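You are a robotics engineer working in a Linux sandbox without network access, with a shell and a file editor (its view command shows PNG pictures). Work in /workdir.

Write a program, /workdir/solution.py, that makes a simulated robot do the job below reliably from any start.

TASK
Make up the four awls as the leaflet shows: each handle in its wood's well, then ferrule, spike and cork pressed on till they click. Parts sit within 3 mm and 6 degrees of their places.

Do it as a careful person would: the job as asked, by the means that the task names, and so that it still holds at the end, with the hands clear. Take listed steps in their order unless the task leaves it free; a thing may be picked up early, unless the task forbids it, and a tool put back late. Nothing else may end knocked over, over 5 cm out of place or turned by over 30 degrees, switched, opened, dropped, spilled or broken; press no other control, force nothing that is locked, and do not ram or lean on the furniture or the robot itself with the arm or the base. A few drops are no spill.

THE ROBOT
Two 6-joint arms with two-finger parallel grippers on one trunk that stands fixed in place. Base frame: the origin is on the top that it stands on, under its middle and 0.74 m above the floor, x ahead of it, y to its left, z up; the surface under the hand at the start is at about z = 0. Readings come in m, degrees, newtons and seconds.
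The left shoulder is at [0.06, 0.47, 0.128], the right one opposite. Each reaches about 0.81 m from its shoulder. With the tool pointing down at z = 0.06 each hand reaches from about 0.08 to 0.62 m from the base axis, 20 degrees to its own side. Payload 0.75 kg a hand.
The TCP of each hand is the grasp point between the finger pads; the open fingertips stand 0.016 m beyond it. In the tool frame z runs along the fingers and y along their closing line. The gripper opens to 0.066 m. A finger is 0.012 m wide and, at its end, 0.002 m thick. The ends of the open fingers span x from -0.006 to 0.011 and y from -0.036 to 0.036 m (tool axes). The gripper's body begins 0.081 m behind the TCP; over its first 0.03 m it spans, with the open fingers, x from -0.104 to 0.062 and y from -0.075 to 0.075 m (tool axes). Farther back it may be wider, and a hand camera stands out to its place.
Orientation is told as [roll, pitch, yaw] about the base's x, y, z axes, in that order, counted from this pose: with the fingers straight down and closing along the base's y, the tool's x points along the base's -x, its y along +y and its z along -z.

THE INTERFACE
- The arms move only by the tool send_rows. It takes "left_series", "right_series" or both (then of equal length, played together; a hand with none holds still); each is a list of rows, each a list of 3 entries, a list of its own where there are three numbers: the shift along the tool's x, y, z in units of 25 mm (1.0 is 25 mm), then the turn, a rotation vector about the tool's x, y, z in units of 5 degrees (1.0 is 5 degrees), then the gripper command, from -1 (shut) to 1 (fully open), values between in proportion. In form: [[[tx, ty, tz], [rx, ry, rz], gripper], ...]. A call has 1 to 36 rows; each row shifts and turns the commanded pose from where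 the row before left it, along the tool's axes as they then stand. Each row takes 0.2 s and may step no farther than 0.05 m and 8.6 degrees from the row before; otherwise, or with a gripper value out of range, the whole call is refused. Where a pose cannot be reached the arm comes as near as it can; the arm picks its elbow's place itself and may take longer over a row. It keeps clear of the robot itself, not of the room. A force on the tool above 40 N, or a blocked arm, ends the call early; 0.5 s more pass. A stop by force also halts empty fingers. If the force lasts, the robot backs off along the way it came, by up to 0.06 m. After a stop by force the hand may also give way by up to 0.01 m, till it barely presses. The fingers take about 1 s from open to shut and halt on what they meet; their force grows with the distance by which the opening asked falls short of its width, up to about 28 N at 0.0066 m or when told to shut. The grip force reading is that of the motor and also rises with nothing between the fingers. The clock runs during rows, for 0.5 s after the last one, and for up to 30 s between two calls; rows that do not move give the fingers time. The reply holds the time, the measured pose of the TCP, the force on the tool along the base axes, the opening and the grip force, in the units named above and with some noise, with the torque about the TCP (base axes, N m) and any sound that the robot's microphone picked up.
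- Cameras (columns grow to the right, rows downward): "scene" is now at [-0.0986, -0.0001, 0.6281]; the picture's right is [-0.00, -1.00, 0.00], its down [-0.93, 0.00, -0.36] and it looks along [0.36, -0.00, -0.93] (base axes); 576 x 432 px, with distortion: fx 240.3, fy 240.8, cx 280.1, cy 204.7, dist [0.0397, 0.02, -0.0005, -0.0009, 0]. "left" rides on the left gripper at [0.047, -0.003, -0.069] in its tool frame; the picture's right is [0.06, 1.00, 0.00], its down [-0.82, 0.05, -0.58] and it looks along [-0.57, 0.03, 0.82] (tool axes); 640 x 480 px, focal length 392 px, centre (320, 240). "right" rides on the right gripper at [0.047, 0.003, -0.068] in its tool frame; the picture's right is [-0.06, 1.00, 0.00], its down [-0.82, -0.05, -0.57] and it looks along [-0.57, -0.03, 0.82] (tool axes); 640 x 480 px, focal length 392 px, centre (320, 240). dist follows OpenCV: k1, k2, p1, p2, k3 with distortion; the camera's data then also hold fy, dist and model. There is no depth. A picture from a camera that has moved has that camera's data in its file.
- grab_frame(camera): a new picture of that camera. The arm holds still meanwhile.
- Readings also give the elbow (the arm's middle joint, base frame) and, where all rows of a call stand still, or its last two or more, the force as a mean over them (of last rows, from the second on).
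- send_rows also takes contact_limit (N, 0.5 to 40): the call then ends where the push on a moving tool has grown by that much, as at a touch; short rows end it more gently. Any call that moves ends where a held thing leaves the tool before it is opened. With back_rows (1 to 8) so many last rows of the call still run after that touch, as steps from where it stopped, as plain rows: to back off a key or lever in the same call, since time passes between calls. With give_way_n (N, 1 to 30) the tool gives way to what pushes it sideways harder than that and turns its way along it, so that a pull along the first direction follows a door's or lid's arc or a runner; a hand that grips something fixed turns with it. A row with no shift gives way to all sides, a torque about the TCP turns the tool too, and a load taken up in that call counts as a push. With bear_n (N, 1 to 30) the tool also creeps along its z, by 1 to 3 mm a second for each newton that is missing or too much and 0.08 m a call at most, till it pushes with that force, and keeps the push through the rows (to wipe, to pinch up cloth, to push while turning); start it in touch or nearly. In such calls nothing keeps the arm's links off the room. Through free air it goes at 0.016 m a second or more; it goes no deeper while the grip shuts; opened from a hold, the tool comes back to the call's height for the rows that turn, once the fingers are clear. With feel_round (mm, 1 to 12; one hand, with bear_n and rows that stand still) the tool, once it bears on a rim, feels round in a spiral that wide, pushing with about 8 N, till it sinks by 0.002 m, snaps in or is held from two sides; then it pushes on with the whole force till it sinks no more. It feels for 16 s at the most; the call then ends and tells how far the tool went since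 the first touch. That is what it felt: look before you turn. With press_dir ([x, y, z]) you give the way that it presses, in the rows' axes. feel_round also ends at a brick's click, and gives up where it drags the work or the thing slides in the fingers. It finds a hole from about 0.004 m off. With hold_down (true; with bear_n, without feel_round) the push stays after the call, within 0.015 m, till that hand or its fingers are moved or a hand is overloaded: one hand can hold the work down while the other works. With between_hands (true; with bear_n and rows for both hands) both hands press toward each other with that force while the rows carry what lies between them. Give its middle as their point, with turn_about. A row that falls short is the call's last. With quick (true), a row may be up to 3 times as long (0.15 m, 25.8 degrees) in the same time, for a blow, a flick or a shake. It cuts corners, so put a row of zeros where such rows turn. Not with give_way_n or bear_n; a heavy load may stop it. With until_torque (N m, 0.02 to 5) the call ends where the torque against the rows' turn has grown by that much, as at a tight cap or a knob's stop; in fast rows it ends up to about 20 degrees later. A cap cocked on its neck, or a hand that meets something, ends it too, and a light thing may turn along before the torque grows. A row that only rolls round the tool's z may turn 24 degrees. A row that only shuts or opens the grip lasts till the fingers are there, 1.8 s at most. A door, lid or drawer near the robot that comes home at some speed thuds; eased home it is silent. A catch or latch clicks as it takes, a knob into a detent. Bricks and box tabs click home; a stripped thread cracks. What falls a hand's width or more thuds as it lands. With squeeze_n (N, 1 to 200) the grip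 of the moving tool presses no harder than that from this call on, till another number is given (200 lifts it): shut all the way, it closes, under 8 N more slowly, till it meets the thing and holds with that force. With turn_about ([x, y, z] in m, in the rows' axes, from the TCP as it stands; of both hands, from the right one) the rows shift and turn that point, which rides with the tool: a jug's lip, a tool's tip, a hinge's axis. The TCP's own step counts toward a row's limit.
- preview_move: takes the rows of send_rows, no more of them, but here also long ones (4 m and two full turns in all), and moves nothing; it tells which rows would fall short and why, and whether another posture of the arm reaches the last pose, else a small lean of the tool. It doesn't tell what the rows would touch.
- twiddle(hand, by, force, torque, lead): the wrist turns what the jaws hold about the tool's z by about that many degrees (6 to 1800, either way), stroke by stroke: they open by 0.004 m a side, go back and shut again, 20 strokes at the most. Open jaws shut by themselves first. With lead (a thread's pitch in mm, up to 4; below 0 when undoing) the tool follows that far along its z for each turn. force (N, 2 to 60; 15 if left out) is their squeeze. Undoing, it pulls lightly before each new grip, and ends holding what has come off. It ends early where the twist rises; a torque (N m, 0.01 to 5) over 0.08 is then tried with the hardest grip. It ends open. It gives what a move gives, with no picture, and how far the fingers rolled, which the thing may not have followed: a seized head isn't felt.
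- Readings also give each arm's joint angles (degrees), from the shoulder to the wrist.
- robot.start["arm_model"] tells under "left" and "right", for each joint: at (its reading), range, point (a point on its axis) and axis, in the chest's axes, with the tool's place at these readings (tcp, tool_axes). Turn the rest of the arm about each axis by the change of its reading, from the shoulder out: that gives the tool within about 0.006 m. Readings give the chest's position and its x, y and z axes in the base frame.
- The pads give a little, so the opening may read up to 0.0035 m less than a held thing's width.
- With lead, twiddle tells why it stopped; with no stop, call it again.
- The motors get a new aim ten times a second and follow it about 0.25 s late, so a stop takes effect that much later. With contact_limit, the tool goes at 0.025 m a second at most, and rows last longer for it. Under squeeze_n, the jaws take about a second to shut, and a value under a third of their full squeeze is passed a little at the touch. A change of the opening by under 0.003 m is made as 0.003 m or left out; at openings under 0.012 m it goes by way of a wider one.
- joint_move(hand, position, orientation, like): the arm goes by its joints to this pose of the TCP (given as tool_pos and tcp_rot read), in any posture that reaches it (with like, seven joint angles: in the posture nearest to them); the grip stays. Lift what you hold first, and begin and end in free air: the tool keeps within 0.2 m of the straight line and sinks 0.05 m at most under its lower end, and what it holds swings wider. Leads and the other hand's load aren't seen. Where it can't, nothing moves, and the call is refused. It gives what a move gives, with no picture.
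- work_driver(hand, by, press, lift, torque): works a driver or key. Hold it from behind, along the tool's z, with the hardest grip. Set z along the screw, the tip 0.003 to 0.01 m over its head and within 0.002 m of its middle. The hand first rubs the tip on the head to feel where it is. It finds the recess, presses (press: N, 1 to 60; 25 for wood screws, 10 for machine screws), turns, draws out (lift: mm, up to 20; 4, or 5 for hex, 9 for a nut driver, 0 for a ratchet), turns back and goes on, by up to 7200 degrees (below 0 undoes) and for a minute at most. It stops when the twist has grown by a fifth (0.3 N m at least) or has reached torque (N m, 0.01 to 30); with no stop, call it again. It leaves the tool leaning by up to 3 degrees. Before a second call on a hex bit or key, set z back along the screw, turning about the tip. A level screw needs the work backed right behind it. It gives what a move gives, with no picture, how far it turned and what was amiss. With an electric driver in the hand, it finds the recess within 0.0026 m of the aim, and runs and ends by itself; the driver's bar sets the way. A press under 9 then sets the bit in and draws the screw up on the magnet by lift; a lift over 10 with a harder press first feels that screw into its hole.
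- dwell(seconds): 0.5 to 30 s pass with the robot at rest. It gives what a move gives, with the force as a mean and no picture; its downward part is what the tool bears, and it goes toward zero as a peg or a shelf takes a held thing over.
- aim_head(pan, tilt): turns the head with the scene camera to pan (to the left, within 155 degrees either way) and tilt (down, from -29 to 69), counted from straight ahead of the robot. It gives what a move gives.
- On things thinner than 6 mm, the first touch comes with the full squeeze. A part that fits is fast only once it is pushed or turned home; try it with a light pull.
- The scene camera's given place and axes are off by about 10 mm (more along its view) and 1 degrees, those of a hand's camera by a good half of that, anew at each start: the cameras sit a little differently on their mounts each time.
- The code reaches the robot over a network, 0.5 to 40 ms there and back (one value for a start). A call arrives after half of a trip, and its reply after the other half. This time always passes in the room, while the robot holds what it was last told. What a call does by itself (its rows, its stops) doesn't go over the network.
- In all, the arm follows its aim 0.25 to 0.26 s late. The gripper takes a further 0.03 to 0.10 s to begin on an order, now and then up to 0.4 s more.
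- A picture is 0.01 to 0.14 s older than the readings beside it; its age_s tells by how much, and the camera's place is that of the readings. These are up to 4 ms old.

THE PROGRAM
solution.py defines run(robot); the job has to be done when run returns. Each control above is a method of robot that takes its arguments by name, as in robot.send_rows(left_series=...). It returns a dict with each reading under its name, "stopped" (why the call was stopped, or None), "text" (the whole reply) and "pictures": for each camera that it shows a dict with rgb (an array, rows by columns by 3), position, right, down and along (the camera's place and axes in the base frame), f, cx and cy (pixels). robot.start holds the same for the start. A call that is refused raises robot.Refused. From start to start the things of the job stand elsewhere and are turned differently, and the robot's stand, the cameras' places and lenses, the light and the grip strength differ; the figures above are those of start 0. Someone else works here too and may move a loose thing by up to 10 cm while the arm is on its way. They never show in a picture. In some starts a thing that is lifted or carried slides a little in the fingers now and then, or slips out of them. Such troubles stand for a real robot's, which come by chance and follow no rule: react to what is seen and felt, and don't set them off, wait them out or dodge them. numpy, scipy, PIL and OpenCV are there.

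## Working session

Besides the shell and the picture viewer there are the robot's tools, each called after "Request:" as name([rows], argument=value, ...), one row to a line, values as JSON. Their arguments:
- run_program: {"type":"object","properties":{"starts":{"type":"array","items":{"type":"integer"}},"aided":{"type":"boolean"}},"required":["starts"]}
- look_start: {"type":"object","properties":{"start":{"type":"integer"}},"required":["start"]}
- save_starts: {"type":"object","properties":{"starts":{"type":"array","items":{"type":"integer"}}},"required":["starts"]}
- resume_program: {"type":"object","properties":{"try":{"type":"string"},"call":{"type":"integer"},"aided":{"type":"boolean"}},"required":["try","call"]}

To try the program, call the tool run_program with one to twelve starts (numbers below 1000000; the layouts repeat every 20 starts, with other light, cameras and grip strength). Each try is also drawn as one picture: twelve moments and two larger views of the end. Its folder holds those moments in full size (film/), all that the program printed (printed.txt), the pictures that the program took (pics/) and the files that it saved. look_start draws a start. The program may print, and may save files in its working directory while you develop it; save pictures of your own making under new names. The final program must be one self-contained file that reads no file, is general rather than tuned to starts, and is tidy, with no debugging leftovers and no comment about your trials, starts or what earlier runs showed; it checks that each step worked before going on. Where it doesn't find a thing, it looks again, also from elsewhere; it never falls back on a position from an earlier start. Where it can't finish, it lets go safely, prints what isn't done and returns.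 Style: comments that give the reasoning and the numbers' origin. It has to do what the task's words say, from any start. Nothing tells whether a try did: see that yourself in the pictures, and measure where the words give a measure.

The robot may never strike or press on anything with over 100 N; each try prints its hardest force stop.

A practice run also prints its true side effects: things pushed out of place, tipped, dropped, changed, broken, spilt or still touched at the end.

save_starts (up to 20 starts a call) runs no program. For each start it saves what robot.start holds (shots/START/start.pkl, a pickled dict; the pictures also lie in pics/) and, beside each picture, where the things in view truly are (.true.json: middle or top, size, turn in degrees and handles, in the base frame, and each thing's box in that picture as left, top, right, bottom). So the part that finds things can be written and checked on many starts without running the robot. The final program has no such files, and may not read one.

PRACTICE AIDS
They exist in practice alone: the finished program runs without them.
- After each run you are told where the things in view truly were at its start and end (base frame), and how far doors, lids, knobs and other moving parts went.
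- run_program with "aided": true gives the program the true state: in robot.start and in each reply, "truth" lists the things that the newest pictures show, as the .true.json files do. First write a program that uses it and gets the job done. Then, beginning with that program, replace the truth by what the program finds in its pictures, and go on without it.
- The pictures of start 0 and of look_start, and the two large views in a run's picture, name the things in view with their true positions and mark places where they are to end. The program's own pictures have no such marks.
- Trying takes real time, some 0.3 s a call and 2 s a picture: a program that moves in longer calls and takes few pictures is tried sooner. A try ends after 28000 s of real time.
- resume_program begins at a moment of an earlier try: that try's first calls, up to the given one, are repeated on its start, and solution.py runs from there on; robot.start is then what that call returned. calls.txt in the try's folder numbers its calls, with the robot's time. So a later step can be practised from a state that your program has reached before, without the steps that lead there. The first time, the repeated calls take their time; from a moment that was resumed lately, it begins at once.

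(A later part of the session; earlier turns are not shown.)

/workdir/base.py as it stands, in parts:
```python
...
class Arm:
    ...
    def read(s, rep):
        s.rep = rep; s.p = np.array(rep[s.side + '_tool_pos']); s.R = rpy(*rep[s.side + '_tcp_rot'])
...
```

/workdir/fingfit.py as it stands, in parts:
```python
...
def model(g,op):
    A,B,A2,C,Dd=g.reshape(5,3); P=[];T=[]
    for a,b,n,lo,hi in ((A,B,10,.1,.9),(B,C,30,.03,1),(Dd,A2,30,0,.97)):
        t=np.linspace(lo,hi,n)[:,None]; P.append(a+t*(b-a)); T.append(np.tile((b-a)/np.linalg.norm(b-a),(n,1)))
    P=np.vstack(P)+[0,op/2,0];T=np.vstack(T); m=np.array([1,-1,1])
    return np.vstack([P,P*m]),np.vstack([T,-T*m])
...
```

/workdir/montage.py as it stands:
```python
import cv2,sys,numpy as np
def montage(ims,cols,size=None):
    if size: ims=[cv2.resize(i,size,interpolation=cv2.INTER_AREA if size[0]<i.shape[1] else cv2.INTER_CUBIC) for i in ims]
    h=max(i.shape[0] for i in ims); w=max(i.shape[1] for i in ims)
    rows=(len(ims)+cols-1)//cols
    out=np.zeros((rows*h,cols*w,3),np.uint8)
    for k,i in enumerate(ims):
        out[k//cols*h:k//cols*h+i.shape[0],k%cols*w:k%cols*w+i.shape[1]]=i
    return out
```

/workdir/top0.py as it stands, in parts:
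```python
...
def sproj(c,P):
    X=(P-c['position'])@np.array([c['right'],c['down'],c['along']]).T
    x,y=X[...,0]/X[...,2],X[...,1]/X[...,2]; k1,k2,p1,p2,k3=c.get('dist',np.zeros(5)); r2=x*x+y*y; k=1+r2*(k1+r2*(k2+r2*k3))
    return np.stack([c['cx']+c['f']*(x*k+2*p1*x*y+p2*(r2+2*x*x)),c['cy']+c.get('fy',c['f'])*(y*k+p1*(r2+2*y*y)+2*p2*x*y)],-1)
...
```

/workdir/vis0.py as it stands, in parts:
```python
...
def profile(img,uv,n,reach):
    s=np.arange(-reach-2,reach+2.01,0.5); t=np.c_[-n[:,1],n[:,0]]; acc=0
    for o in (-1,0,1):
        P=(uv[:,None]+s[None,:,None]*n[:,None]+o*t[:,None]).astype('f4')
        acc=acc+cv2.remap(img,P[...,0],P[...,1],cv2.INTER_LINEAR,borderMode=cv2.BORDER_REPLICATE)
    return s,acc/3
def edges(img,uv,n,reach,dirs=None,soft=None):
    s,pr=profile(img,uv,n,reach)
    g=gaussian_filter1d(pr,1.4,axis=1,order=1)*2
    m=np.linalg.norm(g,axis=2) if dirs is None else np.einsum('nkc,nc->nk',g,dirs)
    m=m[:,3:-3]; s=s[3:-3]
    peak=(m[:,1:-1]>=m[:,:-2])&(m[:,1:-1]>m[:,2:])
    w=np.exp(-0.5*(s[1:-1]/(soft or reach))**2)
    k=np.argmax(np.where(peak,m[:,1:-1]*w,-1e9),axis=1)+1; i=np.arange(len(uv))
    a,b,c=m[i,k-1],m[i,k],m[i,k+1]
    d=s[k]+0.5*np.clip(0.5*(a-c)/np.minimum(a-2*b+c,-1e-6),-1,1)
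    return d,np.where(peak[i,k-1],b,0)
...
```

View /workdir/v/a.png

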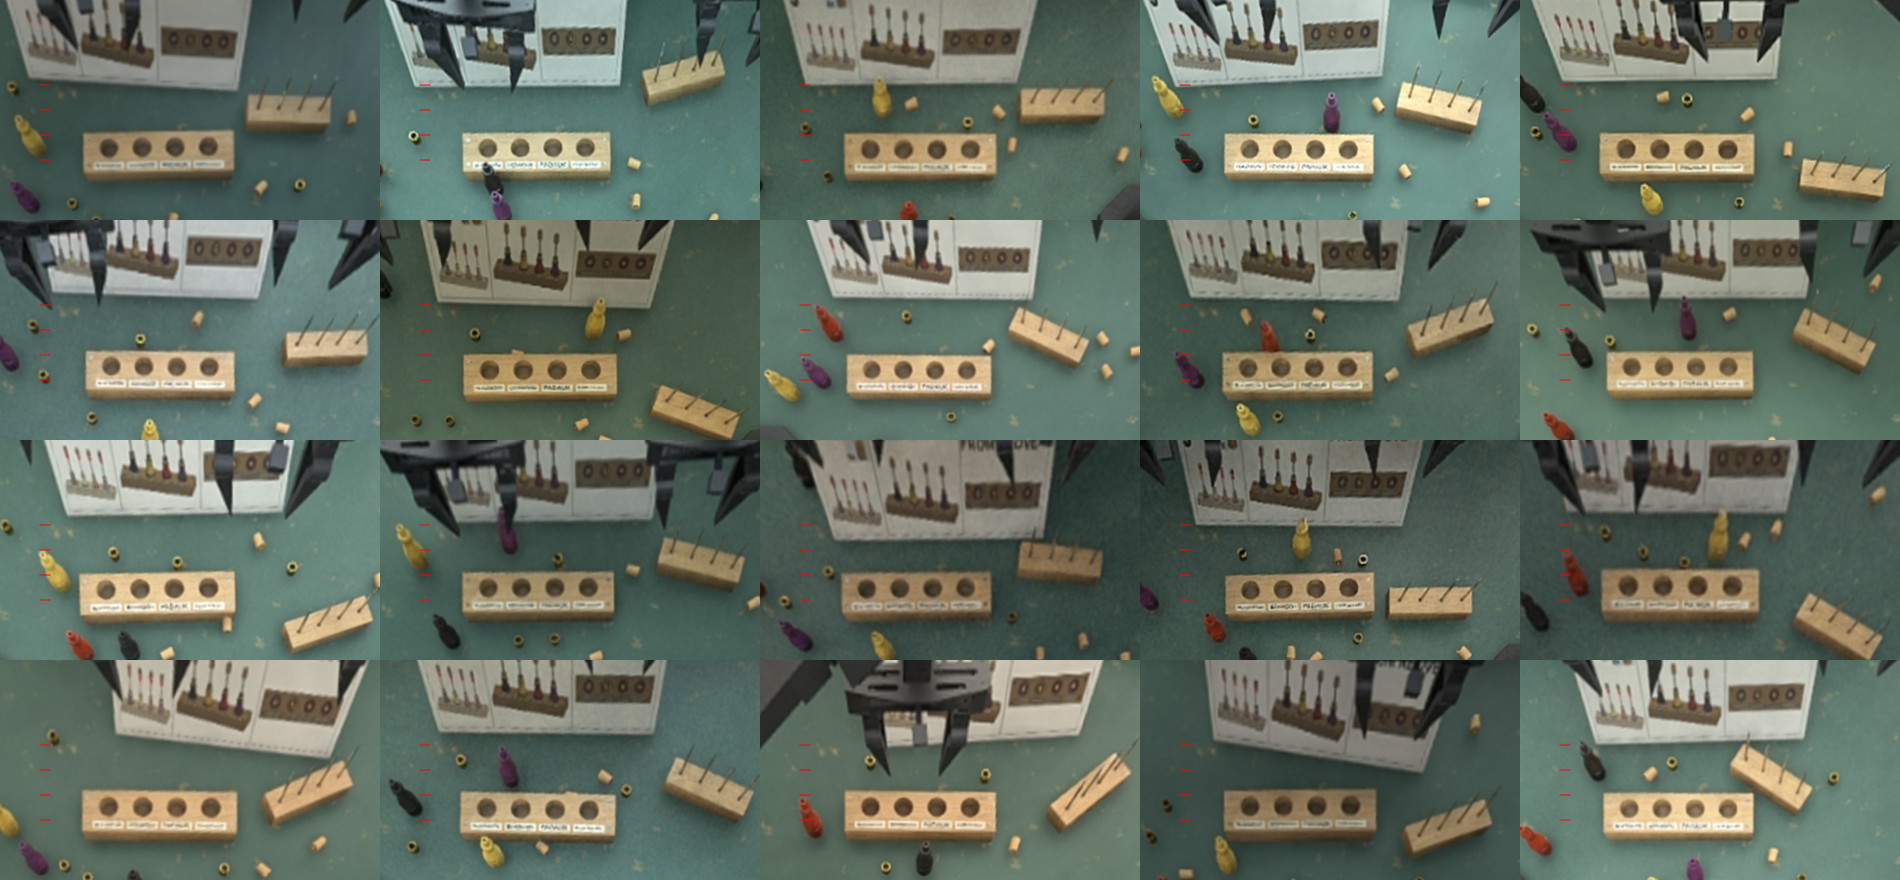

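```bash
cd /workdir; mkdir -p src; python - <<'E'
import pickle
for s in range(20):
    d=pickle.load(open(f'shots/{s}/start.pkl','rb'))['pictures']
    print(s,d['scene'].get('model'),d['scene']['f'],d['scene'].get('dist'),[('dist' in d[k],d[k]['f']) for k in('left','right')],end=' | ' if s%2==0 else '\n')
E
cat > src/a_geom.py <<'E'
import re

import cv2
import numpy as np
from scipy.ndimage import gaussian_filter1d
from scipy.spatial import ConvexHull
from scipy.spatial.transform import Rotation

MM = 1e-3
DEG = np.pi / 180
UP = np.array([0.0, 0.0, 1.0])
TOOL_DOWN = np.diag([-1.0, 1.0, -1.0])  # the tool's axes at roll = pitch = yaw = 0


class Setback(Exception):
    """A step did not go as meant; the caller looks again and tries anew."""


# ---------------------------------------------------------------- poses (4 x 4 matrices)

def unit(v):
    return v / (np.linalg.norm(v, axis=-1, keepdims=True) + 1e-12)


def turn(rotvec):
    return Rotation.from_rotvec(rotvec).as_matrix()


def rotvec(R):
    return Rotation.from_matrix(R).as_rotvec()


def pose(p=(0, 0, 0), R=np.eye(3)):
    T = np.eye(4)
    T[:3, :3], T[:3, 3] = R, p
    return T


def inverse(T):
    return pose(-T[:3, :3].T @ T[:3, 3], T[:3, :3].T)


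def apply(T, points):
    return np.asarray(points, float) @ T[:3, :3].T + T[:3, 3]


def shifted(T, d):
    return pose(T[:3, 3] + d, T[:3, :3])


def nudged(T, twist):
    """T shifted by twist[:3] and turned about its own origin by twist[3:]."""
    return pose(T[:3, 3] + twist[:3], turn(twist[3:]) @ T[:3, :3])


def twist_to(A, B):
    """The twist with nudged(A, twist) == B."""
    return np.r_[B[:3, 3] - A[:3, 3], rotvec(B[:3, :3] @ A[:3, :3].T)]


def rotation_onto(a, b):
    """The least turn that takes the unit vector a to b."""
    axis = np.cross(a, b)
    return turn(unit(axis) * np.arctan2(np.linalg.norm(axis), a @ b))


def nearest_rotation(M):
    u, _, vt = np.linalg.svd(M)
    return u @ vt


def heading(azimuth):
    return np.array([np.cos(azimuth), np.sin(azimuth), 0.0])


def attitude(azimuth, lean):
    """Tool axes with a level closing line. The camera looks toward the azimuth; a positive lean
    swings the fingers that way too, so that the camera hangs under the hand."""
    return turn(UP * azimuth) @ turn([0, -lean, 0]) @ TOOL_DOWN
E
cat > src/b_arm.py <<'E'


# ---------------------------------------------------------------- the arms

JOINTS = [0, 1, 3, 4, 5, 6]  # the readings' third joint is fixed


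class Chain:
    """Kinematics of one arm, from the model that the robot hands over."""

    def __init__(self, model, chest):
        self.at = np.radians(model["at"])[JOINTS]
        self.limits = np.radians(model["range"])[JOINTS]
        self.points = np.array(model["point"])[JOINTS] + chest
        self.axes = unit(np.array(model["axis"])[JOINTS])
        self.tool = pose(np.array(model["tcp"]) + chest, nearest_rotation(np.transpose(model["tool_axes"])))

    def forward(self, q):
        """Tool pose, its Jacobian and the joints' places."""
        T, points, axes = np.eye(4), [], []
        for R, point, axis in zip(turn(self.axes * (q - self.at)[:, None]), self.points, self.axes):
            points.append(apply(T, point))
            axes.append(T[:3, :3] @ axis)
            T = T @ pose(point - R @ point, R)
        T, points, axes = T @ self.tool, np.array(points), np.array(axes)
        return T, np.vstack([np.cross(axes, T[:3, 3] - points).T, axes.T]), points

    def solve(self, goal, q):
        """The joint angles near q that give this pose."""
        q = q.copy()
        for _ in range(40):
            T, J, _ = self.forward(q)
            miss = twist_to(T, goal)
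            if np.abs(miss).max() < 2e-6:
                break
            step = np.linalg.solve(J.T @ J + 1e-6 * np.eye(6), J.T @ miss)
            q += step * min(1, 0.3 / np.abs(step).max())
        return q
E
cat > src/c_vision.py <<'E'


# ---------------------------------------------------------------- shapes

def segment(a, b, count, lo=0.05, hi=0.95):
    """Points along a line, and its direction at each."""
    a, b = np.array(a, float), np.array(b, float)
    return a + np.linspace(lo, hi, count)[:, None] * (b - a), np.tile(unit(b - a), (count, 1))


def circle(centre, radius, count):
    a = (np.arange(count) + 0.5) * 2 * np.pi / count
    return centre + radius * np.c_[np.cos(a), np.sin(a), 0 * a], np.c_[-np.sin(a), np.cos(a), 0 * a]


class Convex:
    """A convex solid that can hide things."""

    def __init__(self, corners):
        self.planes = np.unique(ConvexHull(corners).equations.round(7), axis=0)

    def hides(self, eye, points):
        start = self.planes[:, :3] @ eye + self.planes[:, 3]
        rate = (points - eye) @ self.planes[:, :3].T
        t = -start / np.where(np.abs(rate) < 1e-12, 1e-12, rate)
        enter = np.where(rate < 0, t, 0).max(1)
        return np.maximum(enter, 0) < np.minimum(np.where(rate >= 0, t, 1).min(1), 0.995)


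class Turned:
    """A part that is round about its z. The profile lists (radius, z) in mm from the middle of
    the foot outward, up and back in; a third entry marks a sharp edge that shows as a line."""

    def __init__(self, profile):
        self.profile = np.array([p[:2] for p in profile]) * MM
        self.sharp = [i for i, p in enumerate(profile) if len(p) > 2]
        self.radius, self.height = self.profile.max(0)
        step = np.roll(self.profile, -1, 0) - self.profile
        self.normals = unit(np.c_[step[:, 1], -step[:, 0]])
        self.spacing = 0.9 * MM if self.radius < 10 * MM else 1.3 * MM
        at, normal = [], []
        for i, length in enumerate(np.linalg.norm(step, axis=1)):
            if self.normals[i, 0] > 0.05:
                count = max(1, round(length / self.spacing))
                at += [self.profile[i] + step[i] * (k + 0.5) / count for k in range(count)]
                normal += [self.normals[i]] * count
        self.flank, self.flank_normals = np.array(at), np.array(normal)
        # The section as a picture, 0.1 mm a cell, for testing lines of sight.
        self.section = np.zeros((int(self.height * 1e4) + 4, int(self.radius * 1e4) + 4), np.uint8)
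        cv2.fillPoly(self.section, [np.round(self.profile * 1e4 + [0, 1]).astype(np.int32)], 1)
        self.section = cv2.erode(self.section, np.ones((3, 3), np.uint8))

    def outline(self, eye):
        """Edge points as seen from the eye: places, normals of their planes of sight (outward),
        and the colour step expected across them (none: anything may lie behind)."""
        reach, bearing = np.hypot(eye[0], eye[1]), np.arctan2(eye[1], eye[0])
        (r, z), (nr, nz) = self.flank.T, self.flank_normals.T
        cos = (r - nz * (eye[2] - z) / nr) / reach
        points, normals = [], []
        for side in (1, -1):
            a = bearing + side * np.arccos(np.clip(cos, -1, 1))
            points.append(np.c_[r * np.cos(a), r * np.sin(a), z][np.abs(cos) < 1])
            normals.append(np.c_[nr * np.cos(a), nr * np.sin(a), nz][np.abs(cos) < 1])
        for i, (r, z) in enumerate(self.profile):
            if r < 0.5 * MM:
                continue
            ring, along = circle([0, 0, z], r, max(12, int(2 * np.pi * r / self.spacing)))
            faces = [np.c_[ring[:, :2] / r * n[0], np.full(len(ring), n[1])] for n in self.normals[[i - 1, i]]]
            seen = [((eye - ring) * n).sum(1) > 0 for n in faces]
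            keep = seen[0] | seen[1] if i in self.sharp else seen[0] ^ seen[1]
            normal = unit(np.cross(ring - eye, along))
            normal *= np.sign((normal * (faces[0] + faces[1])).sum(1))[:, None]
            points.append(ring[keep])
            normals.append(normal[keep])
        points, normals = np.vstack(points), np.vstack(normals)
        keep = ~self.hides(eye, points + 0.15 * MM * normals)
        return points[keep], normals[keep], np.zeros((keep.sum(), 3))

    def hides(self, eye, points):
        ray = points - eye
        flat = (ray[:, :2] ** 2).sum(1) + 1e-12
        nearest = -(ray[:, :2] @ eye[:2]) / flat
        half = np.sqrt(np.maximum(self.radius ** 2 - eye[:2] @ eye[:2] + nearest ** 2 * flat, 0) / flat)
        ends = np.sort((np.array([0, self.height]) - eye[2]) / (ray[:, 2:] + 1e-12), axis=1)
        lo = np.maximum(np.maximum(nearest - half, ends[:, 0]), 0)
        hi = np.minimum(np.minimum(nearest + half, ends[:, 1]), 0.996)
        near = np.flatnonzero(hi > lo)
        t = lo[near, None] + (hi - lo)[near, None] * np.linspace(0, 1, 40)
        x = eye + t[..., None] * ray[near, None]
        row = np.clip(np.round(x[..., 2] * 1e4 + 1).astype(int), 0, self.section.shape[0] - 1)
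        col = np.clip(np.round(np.hypot(x[..., 0], x[..., 1]) * 1e4).astype(int), 0, self.section.shape[1] - 1)
        hidden = np.zeros(len(points), bool)
        hidden[near] = self.section[row, col].any(1)
        return hidden


class Edged:
    """A body with fixed edges. Each runs so that, seen from outside, the colour step given with
    it (red, green, blue) is met on crossing it from left to right."""

    def __init__(self, edges, solids):
        self.points, self.along = (np.vstack([e[0][k] for e in edges]) for k in (0, 1))
        self.steps = np.vstack([np.tile(unit(np.array(e[1], float)), (len(e[0][0]), 1)) for e in edges])
        self.solids = solids

    def outline(self, eye):
        return self.points, unit(np.cross(self.points - eye, self.along)), self.steps

    def hides(self, eye, points):
        return np.any([solid.hides(eye, points) for solid in self.solids], axis=0)


def box_corners(lo, hi):
    return np.array([[x, y, z] for x in (lo[0], hi[0]) for y in (lo[1], hi[1]) for z in (lo[2], hi[2])])


def rectangle(lo, hi, z, spacing):
    corners = [(lo[0], lo[1], z), (hi[0], lo[1], z), (hi[0], hi[1], z), (lo[0], hi[1], z)]
    return [segment(a, b, max(3, int(np.linalg.norm(np.subtract(a, b)) / spacing)), 0.08, 0.92)
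            for a, b in zip(corners, corners[1:] + corners[:1])]


# The rack, measured in pictures. Its origin is on its top, in the middle of the row of wells; x
# points away from the labels.
RACK_HEIGHT = 0.032
RACK_LO, RACK_HI = np.array([-0.046, -0.1446]), np.array([0.0295, 0.1446])
WELLS = np.array([[0, y, 0] for y in (0.096, 0.032, -0.032, -0.096)])
LABEL_AT, LABEL_HALF = np.array([-0.034, 0]), np.array([0.00653, 0.02903])


def rack_shape():
    edges = [(side, (-1, -0.3, 0)) for side in rectangle(RACK_LO, RACK_HI, 0, 0.005)[:3]]
    for well in WELLS:
        middle = well[:2] + LABEL_AT
        edges += [(side, (0, -0.3, -1)) for side in rectangle(middle - LABEL_HALF, middle + LABEL_HALF, 0.0002, 0.003)]
        edges.append((circle(well, 0.01875, 32), (1, 1, 0.5)))
    return Edged(edges, [Convex(box_corners([*RACK_LO, -RACK_HEIGHT], [*RACK_HI, -0.0005]))])


def finger_shape(opening):
    """Both fingers in the tool's frame. The corners (mm, y from the pad) were triangulated in the
    hand cameras' pictures: the fingers meet at their tips and spread behind them."""
    near, far, outer = (9.0, 0.04, 16.1), (-0.9, -0.11, 15.8), (9.0, 1.57, 16.1)
    far_back, outer_back = (-18.1, 4.74, -31.0), (15.8, 16.5, -18.0)
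    tip = [near, far, outer, (-0.9, 1.6, 15.8), (-25, 6.7, -50), (-25, 28, -50), (22.2, 6.7, -50), (22.2, 30.5, -50)]
    root = box_corners((-27, 8, -81), (24, 45, -42))
    edges, solids = [], []
    for side in (1, -1):
        def place(p):
            return (np.array(p) * MM + [0, opening / 2, 0]) * [1, side, 1]
        for a, b, count, lo, hi in ((near, far, 10, 0.1, 0.9), (far, far_back, 30, 0.03, 1), (outer_back, outer, 30, 0, 0.97)):
            points, along = segment(place(a), place(b), count, lo, hi)
            edges.append(((points, along * side * FINGER_SENSE), (1, 1, 1)))
        solids += [Convex(place(tip)), Convex(place(root))]
    return Edged(edges, solids)


FINGER_SENSE = 1
RACK = rack_shape()


# ---------------------------------------------------------------- pictures and fitting

class Body:
    """A shape at a pose. With a parent, the pose is in the parent's frame and rides along."""

    def __init__(self, shape, T, parent=None):
        self.shape, self.T, self.parent = shape, T, parent

    @property
    def world(self):
        return self.T if self.parent is None else self.parent.world @ self.T

    @world.setter
    def world(self, T):
        self.T = T if self.parent is None else inverse(self.parent.world) @ T

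    def rides_on(self, other):
        return self is other or (self.parent is not None and self.parent.rides_on(other))

    def hides(self, eye, points):
        back = inverse(self.world)
        return self.shape.hides(apply(back, eye), apply(back, points))


def camera_pose(shot):
    return pose(shot["position"], nearest_rotation(np.transpose([shot["right"], shot["down"], shot["along"]])))


class Picture:
    """A picture, freed of lens distortion, and the body that is its camera."""

    def __init__(self, shot, camera):
        self.camera, self.f = camera, shot["f"]
        self.centre = np.array([shot["cx"], shot["cy"]]) - 0.5  # pixel middles have whole numbers
        rgb = np.ascontiguousarray(shot["rgb"])
        if "dist" in shot:
            lens, plain = (np.array([[self.f, 0, self.centre[0]], [0, fy, self.centre[1]], [0, 0, 1]])
                           for fy in (shot["fy"], self.f))
            rgb = cv2.undistort(rgb, lens, np.asarray(shot["dist"], float), None, plain)
        self.rgb = rgb.astype(np.float32)
        self.size = np.array(rgb.shape[1::-1])

    @property
    def eye(self):
        return self.camera.world[:3, 3]

    def project(self, points):
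        """Pixels and depths of points in the world."""
        x = apply(inverse(self.camera.world), points)
        return x[..., :2] / np.maximum(x[..., 2:], 1e-3) * self.f + self.centre, x[..., 2]

    def rays(self, pixels):
        xy = (np.asarray(pixels, float) - self.centre) / self.f
        return np.concatenate([xy, np.ones_like(xy[..., :1])], -1) @ self.camera.world[:3, :3].T

    def on_level(self, pixels, z):
        rays = self.rays(pixels)
        return self.eye + rays * (z - self.eye[2]) / rays[..., 2:]

    def inside(self, pixels, border=4):
        return ((pixels > border) & (pixels < self.size - 1 - border)).all(-1)

    def sample(self, pixels, image=None):
        pixels = pixels.astype(np.float32)
        return cv2.remap(self.rgb if image is None else image, pixels[..., 0], pixels[..., 1],
                         cv2.INTER_LINEAR, borderMode=cv2.BORDER_REPLICATE)

    def outline(self, body, blockers):
        """The body's edge points in view: world places, pixels, normals in the picture, the pixels
        that each moves along its normal for a shift in the world, and the colour steps."""
        T = body.world
        points, normals, steps = body.shape.outline(apply(inverse(T), self.eye))
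        points, normals = apply(T, points), normals @ T[:3, :3].T
        pixels, depth = self.project(points)
        keep = self.inside(pixels) & (depth > 0.02)
        for other in blockers:
            if other is not body and keep.any():
                # An edge within 2 pixels of something nearer is as good as hidden.
                aside = normals[keep] * (2 * depth[keep, None] / self.f)
                keep[keep] = ~(other.hides(self.eye, points[keep] + aside) | other.hides(self.eye, points[keep] - aside))
        flat = (normals @ self.camera.world[:3, :3])[:, :2]
        gain = normals * (self.f / (np.maximum(depth, 1e-3) * (np.linalg.norm(flat, axis=1) + 1e-9)))[:, None]
        return points[keep], pixels[keep], unit(flat)[keep], gain[keep], steps[keep]

    def edges(self, pixels, normals, steps, reach):
        """How far along each normal the edge lies, and its contrast against the local brightness."""
        s = np.arange(-2 * round(reach) - 5, 2 * round(reach) + 6) / 2
        line = pixels[:, None] + s[:, None] * normals[:, None]
        along = np.c_[-normals[:, 1], normals[:, 0]][:, None]
        cut = sum(self.sample(line + k * along) for k in (-1, 0, 1)) / 3
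        slope = 2 * gaussian_filter1d(cut, 1.4, axis=1, order=1)
        known = steps.any(1)[:, None]
        rise = np.where(known, np.einsum("nkc,nc->nk", slope, steps), np.linalg.norm(slope, axis=2))
        contrast = rise / (gaussian_filter1d(cut.mean(2), 4, axis=1) + 20)
        peak = (rise[:, 4:-4] >= rise[:, 3:-5]) & (rise[:, 4:-4] > rise[:, 5:-3])
        # Beyond a clear contrast, nearness counts for more than strength.
        merit = np.where(peak, np.tanh(contrast[:, 4:-4] / 0.12), 0) * np.exp(-0.5 * (s[4:-4] / (0.8 * reach)) ** 2)
        k, i = merit.argmax(1) + 4, np.arange(len(pixels))
        a, b, c = rise[i, k - 1], rise[i, k], rise[i, k + 1]
        offset = s[k] + 0.5 * np.clip(0.5 * (a - c) / np.minimum(a - 2 * b + c, -1e-6), -1, 1)
        return offset, np.where(merit.max(1) > 0, contrast[i, k], 0)

    def gradients(self, blur):
        smooth = np.log(cv2.GaussianBlur(self.rgb, (0, 0), blur) + 20)
        return np.stack([cv2.Sobel(smooth, cv2.CV_32F, *d) / 8 for d in ((1, 0), (0, 1))], 2) * blur

    def search(self, body, blockers, reach, variants=(None,), blur=1.5):
        """Slides the body's outline over the picture, for each of some poses of it. Returns the
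        best score (0 to 1) and the world pose that goes with it."""
        field, kept, best = self.gradients(blur), body.T, (-1.0, body.world)
        stride = max(1, int(blur))
        grid = np.arange(-(int(reach) // stride), int(reach) // stride + 1) * stride
        shifts = np.stack(np.meshgrid(grid, grid), -1).reshape(-1, 2)
        for variant in variants:
            if variant is not None:
                body.world = variant
            points, pixels, normals, _, steps = self.outline(body, blockers)
            if len(points) >= 12:
                pick = np.linspace(0, len(points) - 1, min(len(points), 120)).astype(int)
                at = np.clip(np.round(pixels[pick]).astype(int) + shifts[:, None], 0, self.size - 1)
                slope = field[at[..., 1], at[..., 0]]
                nx, ny = normals[pick].T[:, :, None].astype(np.float32)
                across = slope[..., 0, :] * nx + slope[..., 1, :] * ny
                if steps.any():
                    rise = (across * steps[pick].astype(np.float32)).sum(2)
                else:
                    lengthwise = slope[..., 1, :] * nx - slope[..., 0, :] * ny
                    rise = np.linalg.norm(across, axis=2) - np.linalg.norm(lengthwise, axis=2)
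                score = np.tanh(rise / 0.08).mean(1) * (1 - 0.15 * (shifts ** 2).sum(1) / (reach ** 2 + 1))
                if score.max() > best[0]:
                    middle, depth = self.project(points.mean(0))
                    moved = (self.rays(middle + shifts[score.argmax()]) - self.rays(middle)) * depth
                    best = score.max(), shifted(body.world, moved)
            body.T = kept
        return best


def spread(shift, tilt, axes=np.eye(3)):
    """Inverse covariance of a twist, from standard deviations (mm, degrees) along these axes."""
    info = np.zeros((6, 6))
    info[:3, :3] = axes @ np.diag(1 / (np.broadcast_to(shift, 3) * MM) ** 2) @ axes.T
    info[3:, 3:] = axes @ np.diag(1 / (np.broadcast_to(tilt, 3) * DEG) ** 2) @ axes.T
    return info


def fit(views, free, blockers, reaches=(6, 4, 3, 2, 2)):
    """Moves bodies until their outlines lie on the edges in the pictures.

    views: (picture, body) pairs. free: (body, expected world pose, inverse covariance) for each
    body that may move, hands included. Returns for each view the share and the number of its edge
    points that found an edge, and the covariance of all the twists."""
    bodies = [body for body, _, _ in free]
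    expected = [T if body.parent is None else inverse(body.parent.world) @ T for body, T, _ in free]
    size = 6 * len(free)
    swell = np.zeros(len(views))  # blur and gloss make an outline look a little fat or thin
    for reach in reaches:
        prior = np.diag(np.r_[np.zeros(size), np.full(len(views), 1 / 0.2 ** 2)])
        pull = np.r_[np.zeros(size), -swell]
        for k, (body, _, info) in enumerate(free):
            prior[6 * k:6 * k + 6, 6 * k:6 * k + 6] = info
            goal = expected[k] if body.parent is None else body.parent.world @ expected[k]
            pull[6 * k:6 * k + 6] = twist_to(body.world, goal)
        rows, misses, weights, quality = [np.zeros((0, len(pull)))], [[]], [[]], []
        for v, (picture, body) in enumerate(views):
            points, pixels, normals, gain, steps = picture.outline(body, blockers)
            if len(points) < 6:
                quality.append((0.0, 0))
                continue
            miss, contrast = picture.edges(pixels + swell[v] * normals, normals, steps, reach)
            J = np.zeros((len(points), len(pull)))
            J[:, size + v] = 1
            for k, mover in enumerate(bodies):
                sign = int(body.rides_on(mover)) - int(picture.camera.rides_on(mover))
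                if sign:
                    J[:, 6 * k:6 * k + 6] = sign * np.c_[gain, np.cross(points - mover.world[:3, 3], gain)]
            found = (contrast > 0.025) & (np.abs(miss) < 1.0)
            quality.append((found.mean(), found.sum()))
            rows.append(J)
            misses.append(miss)
            # Neighbouring points err alike, so a view counts as some 50 of 0.35 pixel at most.
            weights.append(np.clip((contrast - 0.015) / 0.05, 0, 1) * min(1, 50 / len(points)) / 0.35 ** 2)
        J, miss, weight = np.vstack(rows), np.concatenate(misses), np.concatenate(weights)
        step = np.zeros(len(pull))
        for width in reach * np.array([1.0, 0.6, 0.4, 0.25, 0.25]):
            w = weight / (1 + ((miss - J @ step) / width) ** 2) ** 2
            normal = prior + J.T @ (J * w[:, None])
            step = np.linalg.solve(normal, prior @ pull + J.T @ (w * miss))
        moved = [nudged(body.world, step[6 * k:6 * k + 6]) for k, body in enumerate(bodies)]
        moved = [T if body.parent is None else inverse(body.parent.world) @ T for body, T in zip(bodies, moved)]
        for body, T in zip(bodies, moved):
            body.T = T
        swell += step[size:]
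    return quality, np.linalg.inv(normal)[:size, :size]
E
cat > dev.py <<'E'
import pickle, glob, json, sys, time
from montage import *
exec(''.join(open(f).read() for f in sorted(glob.glob('/workdir/src/[a-c]_*.py'))))
np.set_printoptions(precision=4, suppress=True, linewidth=170)
def read_pose(rep,side): return pose(rep[side+'_tool_pos'],Rotation.from_euler('xyz',rep[side+'_tcp_rot'],degrees=True).as_matrix()@TOOL_DOWN)
def overlay(pic,bodies,blockers,crop=None,zoom=1,gain=1.0):
    im=np.clip(pic.rgb[:,:,::-1]*gain,0,255).astype('u1'); o=np.zeros(2)
    if crop is not None:
        (u,v),h=crop; u=int(np.clip(u,h,pic.size[0]-h)); v=int(np.clip(v,h,pic.size[1]-h)); im=im[v-h:v+h,u-h:u+h]; o=np.array([u-h,v-h])
    im=cv2.resize(im,None,fx=zoom,fy=zoom,interpolation=cv2.INTER_CUBIC)
    for b,col in zip(bodies,[(0,0,255),(0,255,0),(255,0,255),(255,255,0),(0,255,255)]*9):
        for u in pic.outline(b,blockers)[1]: cv2.circle(im,tuple(int(round(a)) for a in (u-o+.5)*zoom-.5),1 if zoom>1 else 0,col,-1)
    return im[::-1,::-1].copy()
E
cat > t1.py <<'E'
from dev import *
g,X=pickle.load(open('fing.pkl','rb'))
for s in (0,1,6,13):
    d=pickle.load(open(f'shots/{s}/start.pkl','rb')); side='left'
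    hand=Body(finger_shape(0.066),read_pose(d,side)); cam=Body(None,np.eye(4),hand); cam.world=camera_pose(d['pictures'][side]); nominal=cam.world
    pic=Picture(d['pictures'][side],cam); t=time.time()
    fing=Body(hand.shape,hand.world); ray=unit(hand.world[:3,3]-pic.eye)
    sc,T=pic.search(fing,[],60,[shifted(fing.world,ray*k*MM) for k in range(-18,19,3)],blur=2.5)
    cam.world=hand.world@inverse(T)@cam.world
    q,C=fit([(pic,hand)],[(cam,nominal,spread(6,0.4))],[],(8,5,3,2,2))
    print(s,sc,q,hand.world[:3,:3].T@twist_to(nominal,cam.world)[:3]*1e3,np.sqrt(np.diag(C))*1e3,time.time()-t)
E
python t1.py; sed -i 's/^FINGER_SENSE = 1/FINGER_SENSE = -1/' src/c_vision.py; python t1.py
```

```text
0 radial 240.3 [ 0.0397  0.02   -0.0005 -0.0009  0.    ] [(False, 391.8), (False, 391.8)] | 1 radial 296.4 [ 0.0397  0.02   -0.0005 -0.0009  0.    ] [(False, 391.8), (False, 391.8)]
2 radial 250.1 [ 0.0397  0.02   -0.0005 -0.0009  0.    ] [(False, 391.8), (False, 391.8)] | 3 radial 285.6 [ 0.0397  0.02   -0.0005 -0.0009  0.    ] [(False, 391.8), (False, 391.8)]
4 radial 228.4 [ 0.0397  0.02   -0.0005 -0.0009  0.    ] [(False, 391.8), (False, 391.8)] | 5 radial 249.3 [ 0.0397  0.02   -0.0005 -0.0009  0.    ] [(False, 391.8), (False, 391.8)]
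6 radial 278.8 [ 0.0397  0.02   -0.0005 -0.0009  0.    ] [(False, 391.8), (False, 391.8)] | 7 radial 262.5 [ 0.0397  0.02   -0.0005 -0.0009  0.    ] [(False, 391.8), (False, 391.8)]
8 radial 213.3 [ 0.0397  0.02   -0.0005 -0.0009  0.    ] [(False, 391.8), (False, 391.8)] | 9 radial 287.8 [ 0.0397  0.02   -0.0005 -0.0009  0.    ] [(False, 391.8), (False, 391.8)]
10 radial 269.9 [ 0.0397  0.02   -0.0005 -0.0009  0.    ] [(False, 391.8), (False, 391.8)] | 11 radial 262.8 [ 0.0397  0.02   -0.0005 -0.0009  0.    ] [(False, 391.8), (False, 391.8)]
12 radial 219.5 [ 0.0397  0.02   -0.0005 -0.0009  0.    ] [(False, 391.8), (False, 391.8)] | 13 radial 258.5 [ 0.0397  0.02   -0.0005 -0.0009  0.    ] [(False, 391.8), (False, 391.8)]
14 radial 213.1 [ 0.0397  0.02   -0.0005 -0.0009  0.    ] [(False, 391.8), (False, 391.8)] | 15 radial 225.9 [ 0.0397  0.02   -0.0005 -0.0009  0.    ] [(False, 391.8), (False, 391.8)]
16 radial 247.5 [ 0.0397  0.02   -0.0005 -0.0009  0.    ] [(False, 391.8), (False, 391.8)] | 17 radial 252.2 [ 0.0397  0.02   -0.0005 -0.0009  0.    ] [(False, 391.8), (False, 391.8)]
18 radial 219.3 [ 0.0397  0.02   -0.0005 -0.0009  0.    ] [(False, 391.8), (False, 391.8)] | 19 radial 284.4 [ 0.0397  0.02   -0.0005 -0.0009  0.    ] [(False, 391.8), (False, 391.8)]
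0 0.8443936001522877 [(np.float64(1.0), np.int64(131))] [4.1249 2.9923 6.3418] [0.0818 0.1551 0.1338 1.2809 1.3647 1.0611] 0.4617149829864502
1 0.6839510993241139 [(np.float64(1.0), np.int64(103))] [-10.2476   8.6153  14.7107] [0.0738 0.1049 0.097  1.1086 1.3506 0.7168] 0.4143242835998535
6 0.8981197933063544 [(np.float64(0.8992248062015504), np.int64(116))] [-5.4552 -0.1287  3.3893] [0.0872 0.1253 0.1342 1.1931 1.4028 0.7757] 0.4022512435913086
13 0.858266705938327 [(np.float64(0.9855072463768116), np.int64(136))] [ 5.5819 -4.5986  1.3363] [0.089  0.1713 0.1522 1.3631 1.3574 1.1232] 0.3938639163970947
0 0.18429919465221783 [(np.float64(0.1357142857142857), np.int64(19))] [20.243   7.0551 -8.1826] [0.4938 0.7323 0.4921 4.4656 6.0182 5.0113] 0.4069392681121826
1 0.17386908661455155 [(np.float64(0.12142857142857143), np.int64(17))] [ 10.7166   3.5177 -10.9798] [0.3063 0.5922 0.56   4.8326 4.282  3.663 ] 0.3855102062225342
6 0.2468311412239763 [(np.float64(0.17142857142857143), np.int64(24))] [20.4987 -7.4007 -8.8981] [0.4364 0.7461 0.4944 4.5128 5.866  4.7459] 0.39443540573120117
13 0.11715743614878464 [(np.float64(0.038461538461538464), np.int64(5))] [ -1.482  -12.0137  -0.1385] [0.3937 0.686  0.7513 5.9143 5.7224 6.6562] 0.3789527416229248
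```

```bash
cd /workdir; sed -i '/^FINGER_SENSE/d; s/ \* side \* FINGER_SENSE/ * side/' src/c_vision.py
cat > exp_arm.py <<'E'

import pickle, time
np.set_printoptions(precision=4, suppress=True, linewidth=170)
def read_pose(rep, side):
    return pose(rep[side + "_tool_pos"], Rotation.from_euler("xyz", rep[side + "_tcp_rot"], degrees=True).as_matrix() @ TOOL_DOWN)
LOG=[]
class Arm:
    def __init__(self, robot, side):
        self.robot, self.side = robot, side
        self.chain = Chain(robot.start["arm_model"][side], np.array(robot.start["chest position"]))
        self.take(robot.start); self.aim = self.read.copy(); self.grip = 1.0
        self.slack = np.radians([[0.2, 0.9, 0.5, 0.2, 0.3, 0.2]] * 2)
    def take(self, rep):
        self.rep = rep; self.read = read_pose(rep, self.side)
        self.q = self.chain.solve(self.read, np.radians(rep[self.side + "_joint angles"])[JOINTS])
    def play(self, goals, step=0.03, **kw):
        rows = []
        for goal in goals:
            tw = twist_to(self.aim, goal); n = int(max(np.linalg.norm(tw[:3]) / step, np.linalg.norm(tw[3:]) / (8 * DEG))) + 1
            for k in range(n):
                R = self.aim[:3, :3]
                rows.append([list(R.T @ tw[:3] / n / 0.025), list(R.T @ tw[3:] / n / (5 * DEG)), self.grip])
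                self.aim = nudged(self.aim, tw / n)
        for k in range(0, len(rows), 36):
            self.take(self.robot.send_rows(**{self.side + "_series": rows[k:k + 36]}, **kw))
            if self.rep["stopped"] or "out of reach" in self.rep["text"]: print('!!', self.rep["stopped"], [l for l in self.rep["text"].split('\n') if 'reach' in l])
        qa=self.chain.solve(self.aim,self.q)
        LOG.append(dict(kind='move',side=self.side,q=self.q,qa=qa,rep={k:v for k,v in self.rep.items() if k not in('text','truth','pictures')}))
    def settle(self, goal, tol=0.3 * MM, tries=5, hold=2):
        errs=[]
        qg = self.chain.solve(goal, self.q)
        for _ in range(tries):
            need = qg - self.q
            moving = np.abs(need) > np.radians([0.015, 0.02, 0.02, 0.15, 0.15, 0.15])
            q1 = np.where(moving, qg, self.q)
            T, J, _ = self.chain.forward(q1)
            q1[:3] += np.linalg.solve(J[:3, :3], goal[:3, 3] - T[:3, 3]); need = q1 - self.q
            way = (need > 0).astype(int); i = np.arange(6); before = self.q
            over = np.sign(need) * self.slack[way, i] * moving
            self.play([self.chain.forward(q1 + over)[0]] * (1 + hold) + [self.chain.forward(q1)[0]])
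            short = (q1 - self.q) * np.sign(need)
            stuck = np.abs(self.q - before) < 0.02 * DEG
            self.slack[way, i] += moving * np.where(stuck, np.maximum(short, 0.1 * self.slack[way, i]), 0.8 * short)
            e = twist_to(self.read, goal); errs.append(round(np.linalg.norm(e[:3]) * 1e3, 2))
            if np.linalg.norm(e[:3]) < tol: break
        return errs
    def snap(self, tag):
        r = self.robot.grab_frame(camera=self.side)
        LOG.append(dict(kind='pic',tag=tag,side=self.side,shot=r['pictures'][self.side],q=self.q,read=self.read,rep={k:v for k,v in self.rep.items() if k not in('text','pictures')},truth=r.get('truth')))
E
python - <<'E'
import pickle
r=pickle.load(open('/workdir/racks.pkl','rb'))
open('/workdir/exp1.py','w').write('RACKS=%r\n'%{tuple(pickle.load(open(f'/workdir/shots/{s}/start.pkl','rb'))['left_tool_pos']):(round(float(v[0]),3),round(float(v[1]),3)) for s,v in r.items()}+'''
def run(robot):
    key=min(RACKS,key=lambda k:np.linalg.norm(np.array(k)-robot.start['left_tool_pos'])); rx,ry=RACKS[key]; print(rx,ry)
    arms={s:Arm(robot,s) for s in('left','right')}
    LOG.append(dict(kind='start',start=robot.start,rack=(rx,ry)))
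    park=lambda a,sg:a.play([shifted(a.aim,[0,0,0.25-a.aim[2,3]]),pose([0.28,sg*0.36,0.25],attitude(-sg*30*DEG,0))])
    park(arms['right'],-1)
    rng=np.random.default_rng(1)
    for side,sg in(('left',1),('right',-1)):
        a=arms[side]; S=np.array([0.06,sg*0.47,0.128]); n=0
        while n<12:
            az=-sg*rng.uniform(0,110)*DEG; lean=rng.uniform(-15,50)*DEG
            R=attitude(az,lean); look=R@np.array([-0.574,0,0.819]); 
            tgt=np.array([rx-0.01,ry+sg*rng.uniform(0,0.09),0.032]); cam=tgt-look*rng.uniform(0.14,0.32)
            p=cam-R@np.array([0.047,0,-0.069])+[0,0,0.02]
            w=p-0.2*R[:,2]-S
            if p[2]<0.125 or np.linalg.norm(w)>0.59 or np.linalg.norm(w[:2])<0.25 or abs(np.arctan2(w[1],w[0]))>72*DEG or p[0]>rx+0.03: continue
            q=a.chain.solve(pose(p,R),a.q)
            if abs(q[4])<20*DEG or abs(q[3])>100*DEG or q[4]>115*DEG: continue
            n+=1
            a.play([pose(p,R)]); a.snap('cal')
            if n%3==0:
                print(side,a.settle(pose(p,R)),end=' ')
                for k in range(3):
                    p=p+rng.normal(size=3)*[1,1,1]*(2,1,0.6)[k]*MM; print(a.settle(pose(p,R)),end=' ')
                print(np.degrees(a.slack).round(2).ravel())
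                a.snap('cal2')
        park(a,sg)
    pickle.dump(LOG,open('log.pkl','wb'))
''')
E
cat src/[a-c]_*.py exp_arm.py exp1.py > solution.py
```

```text
(no output)
```

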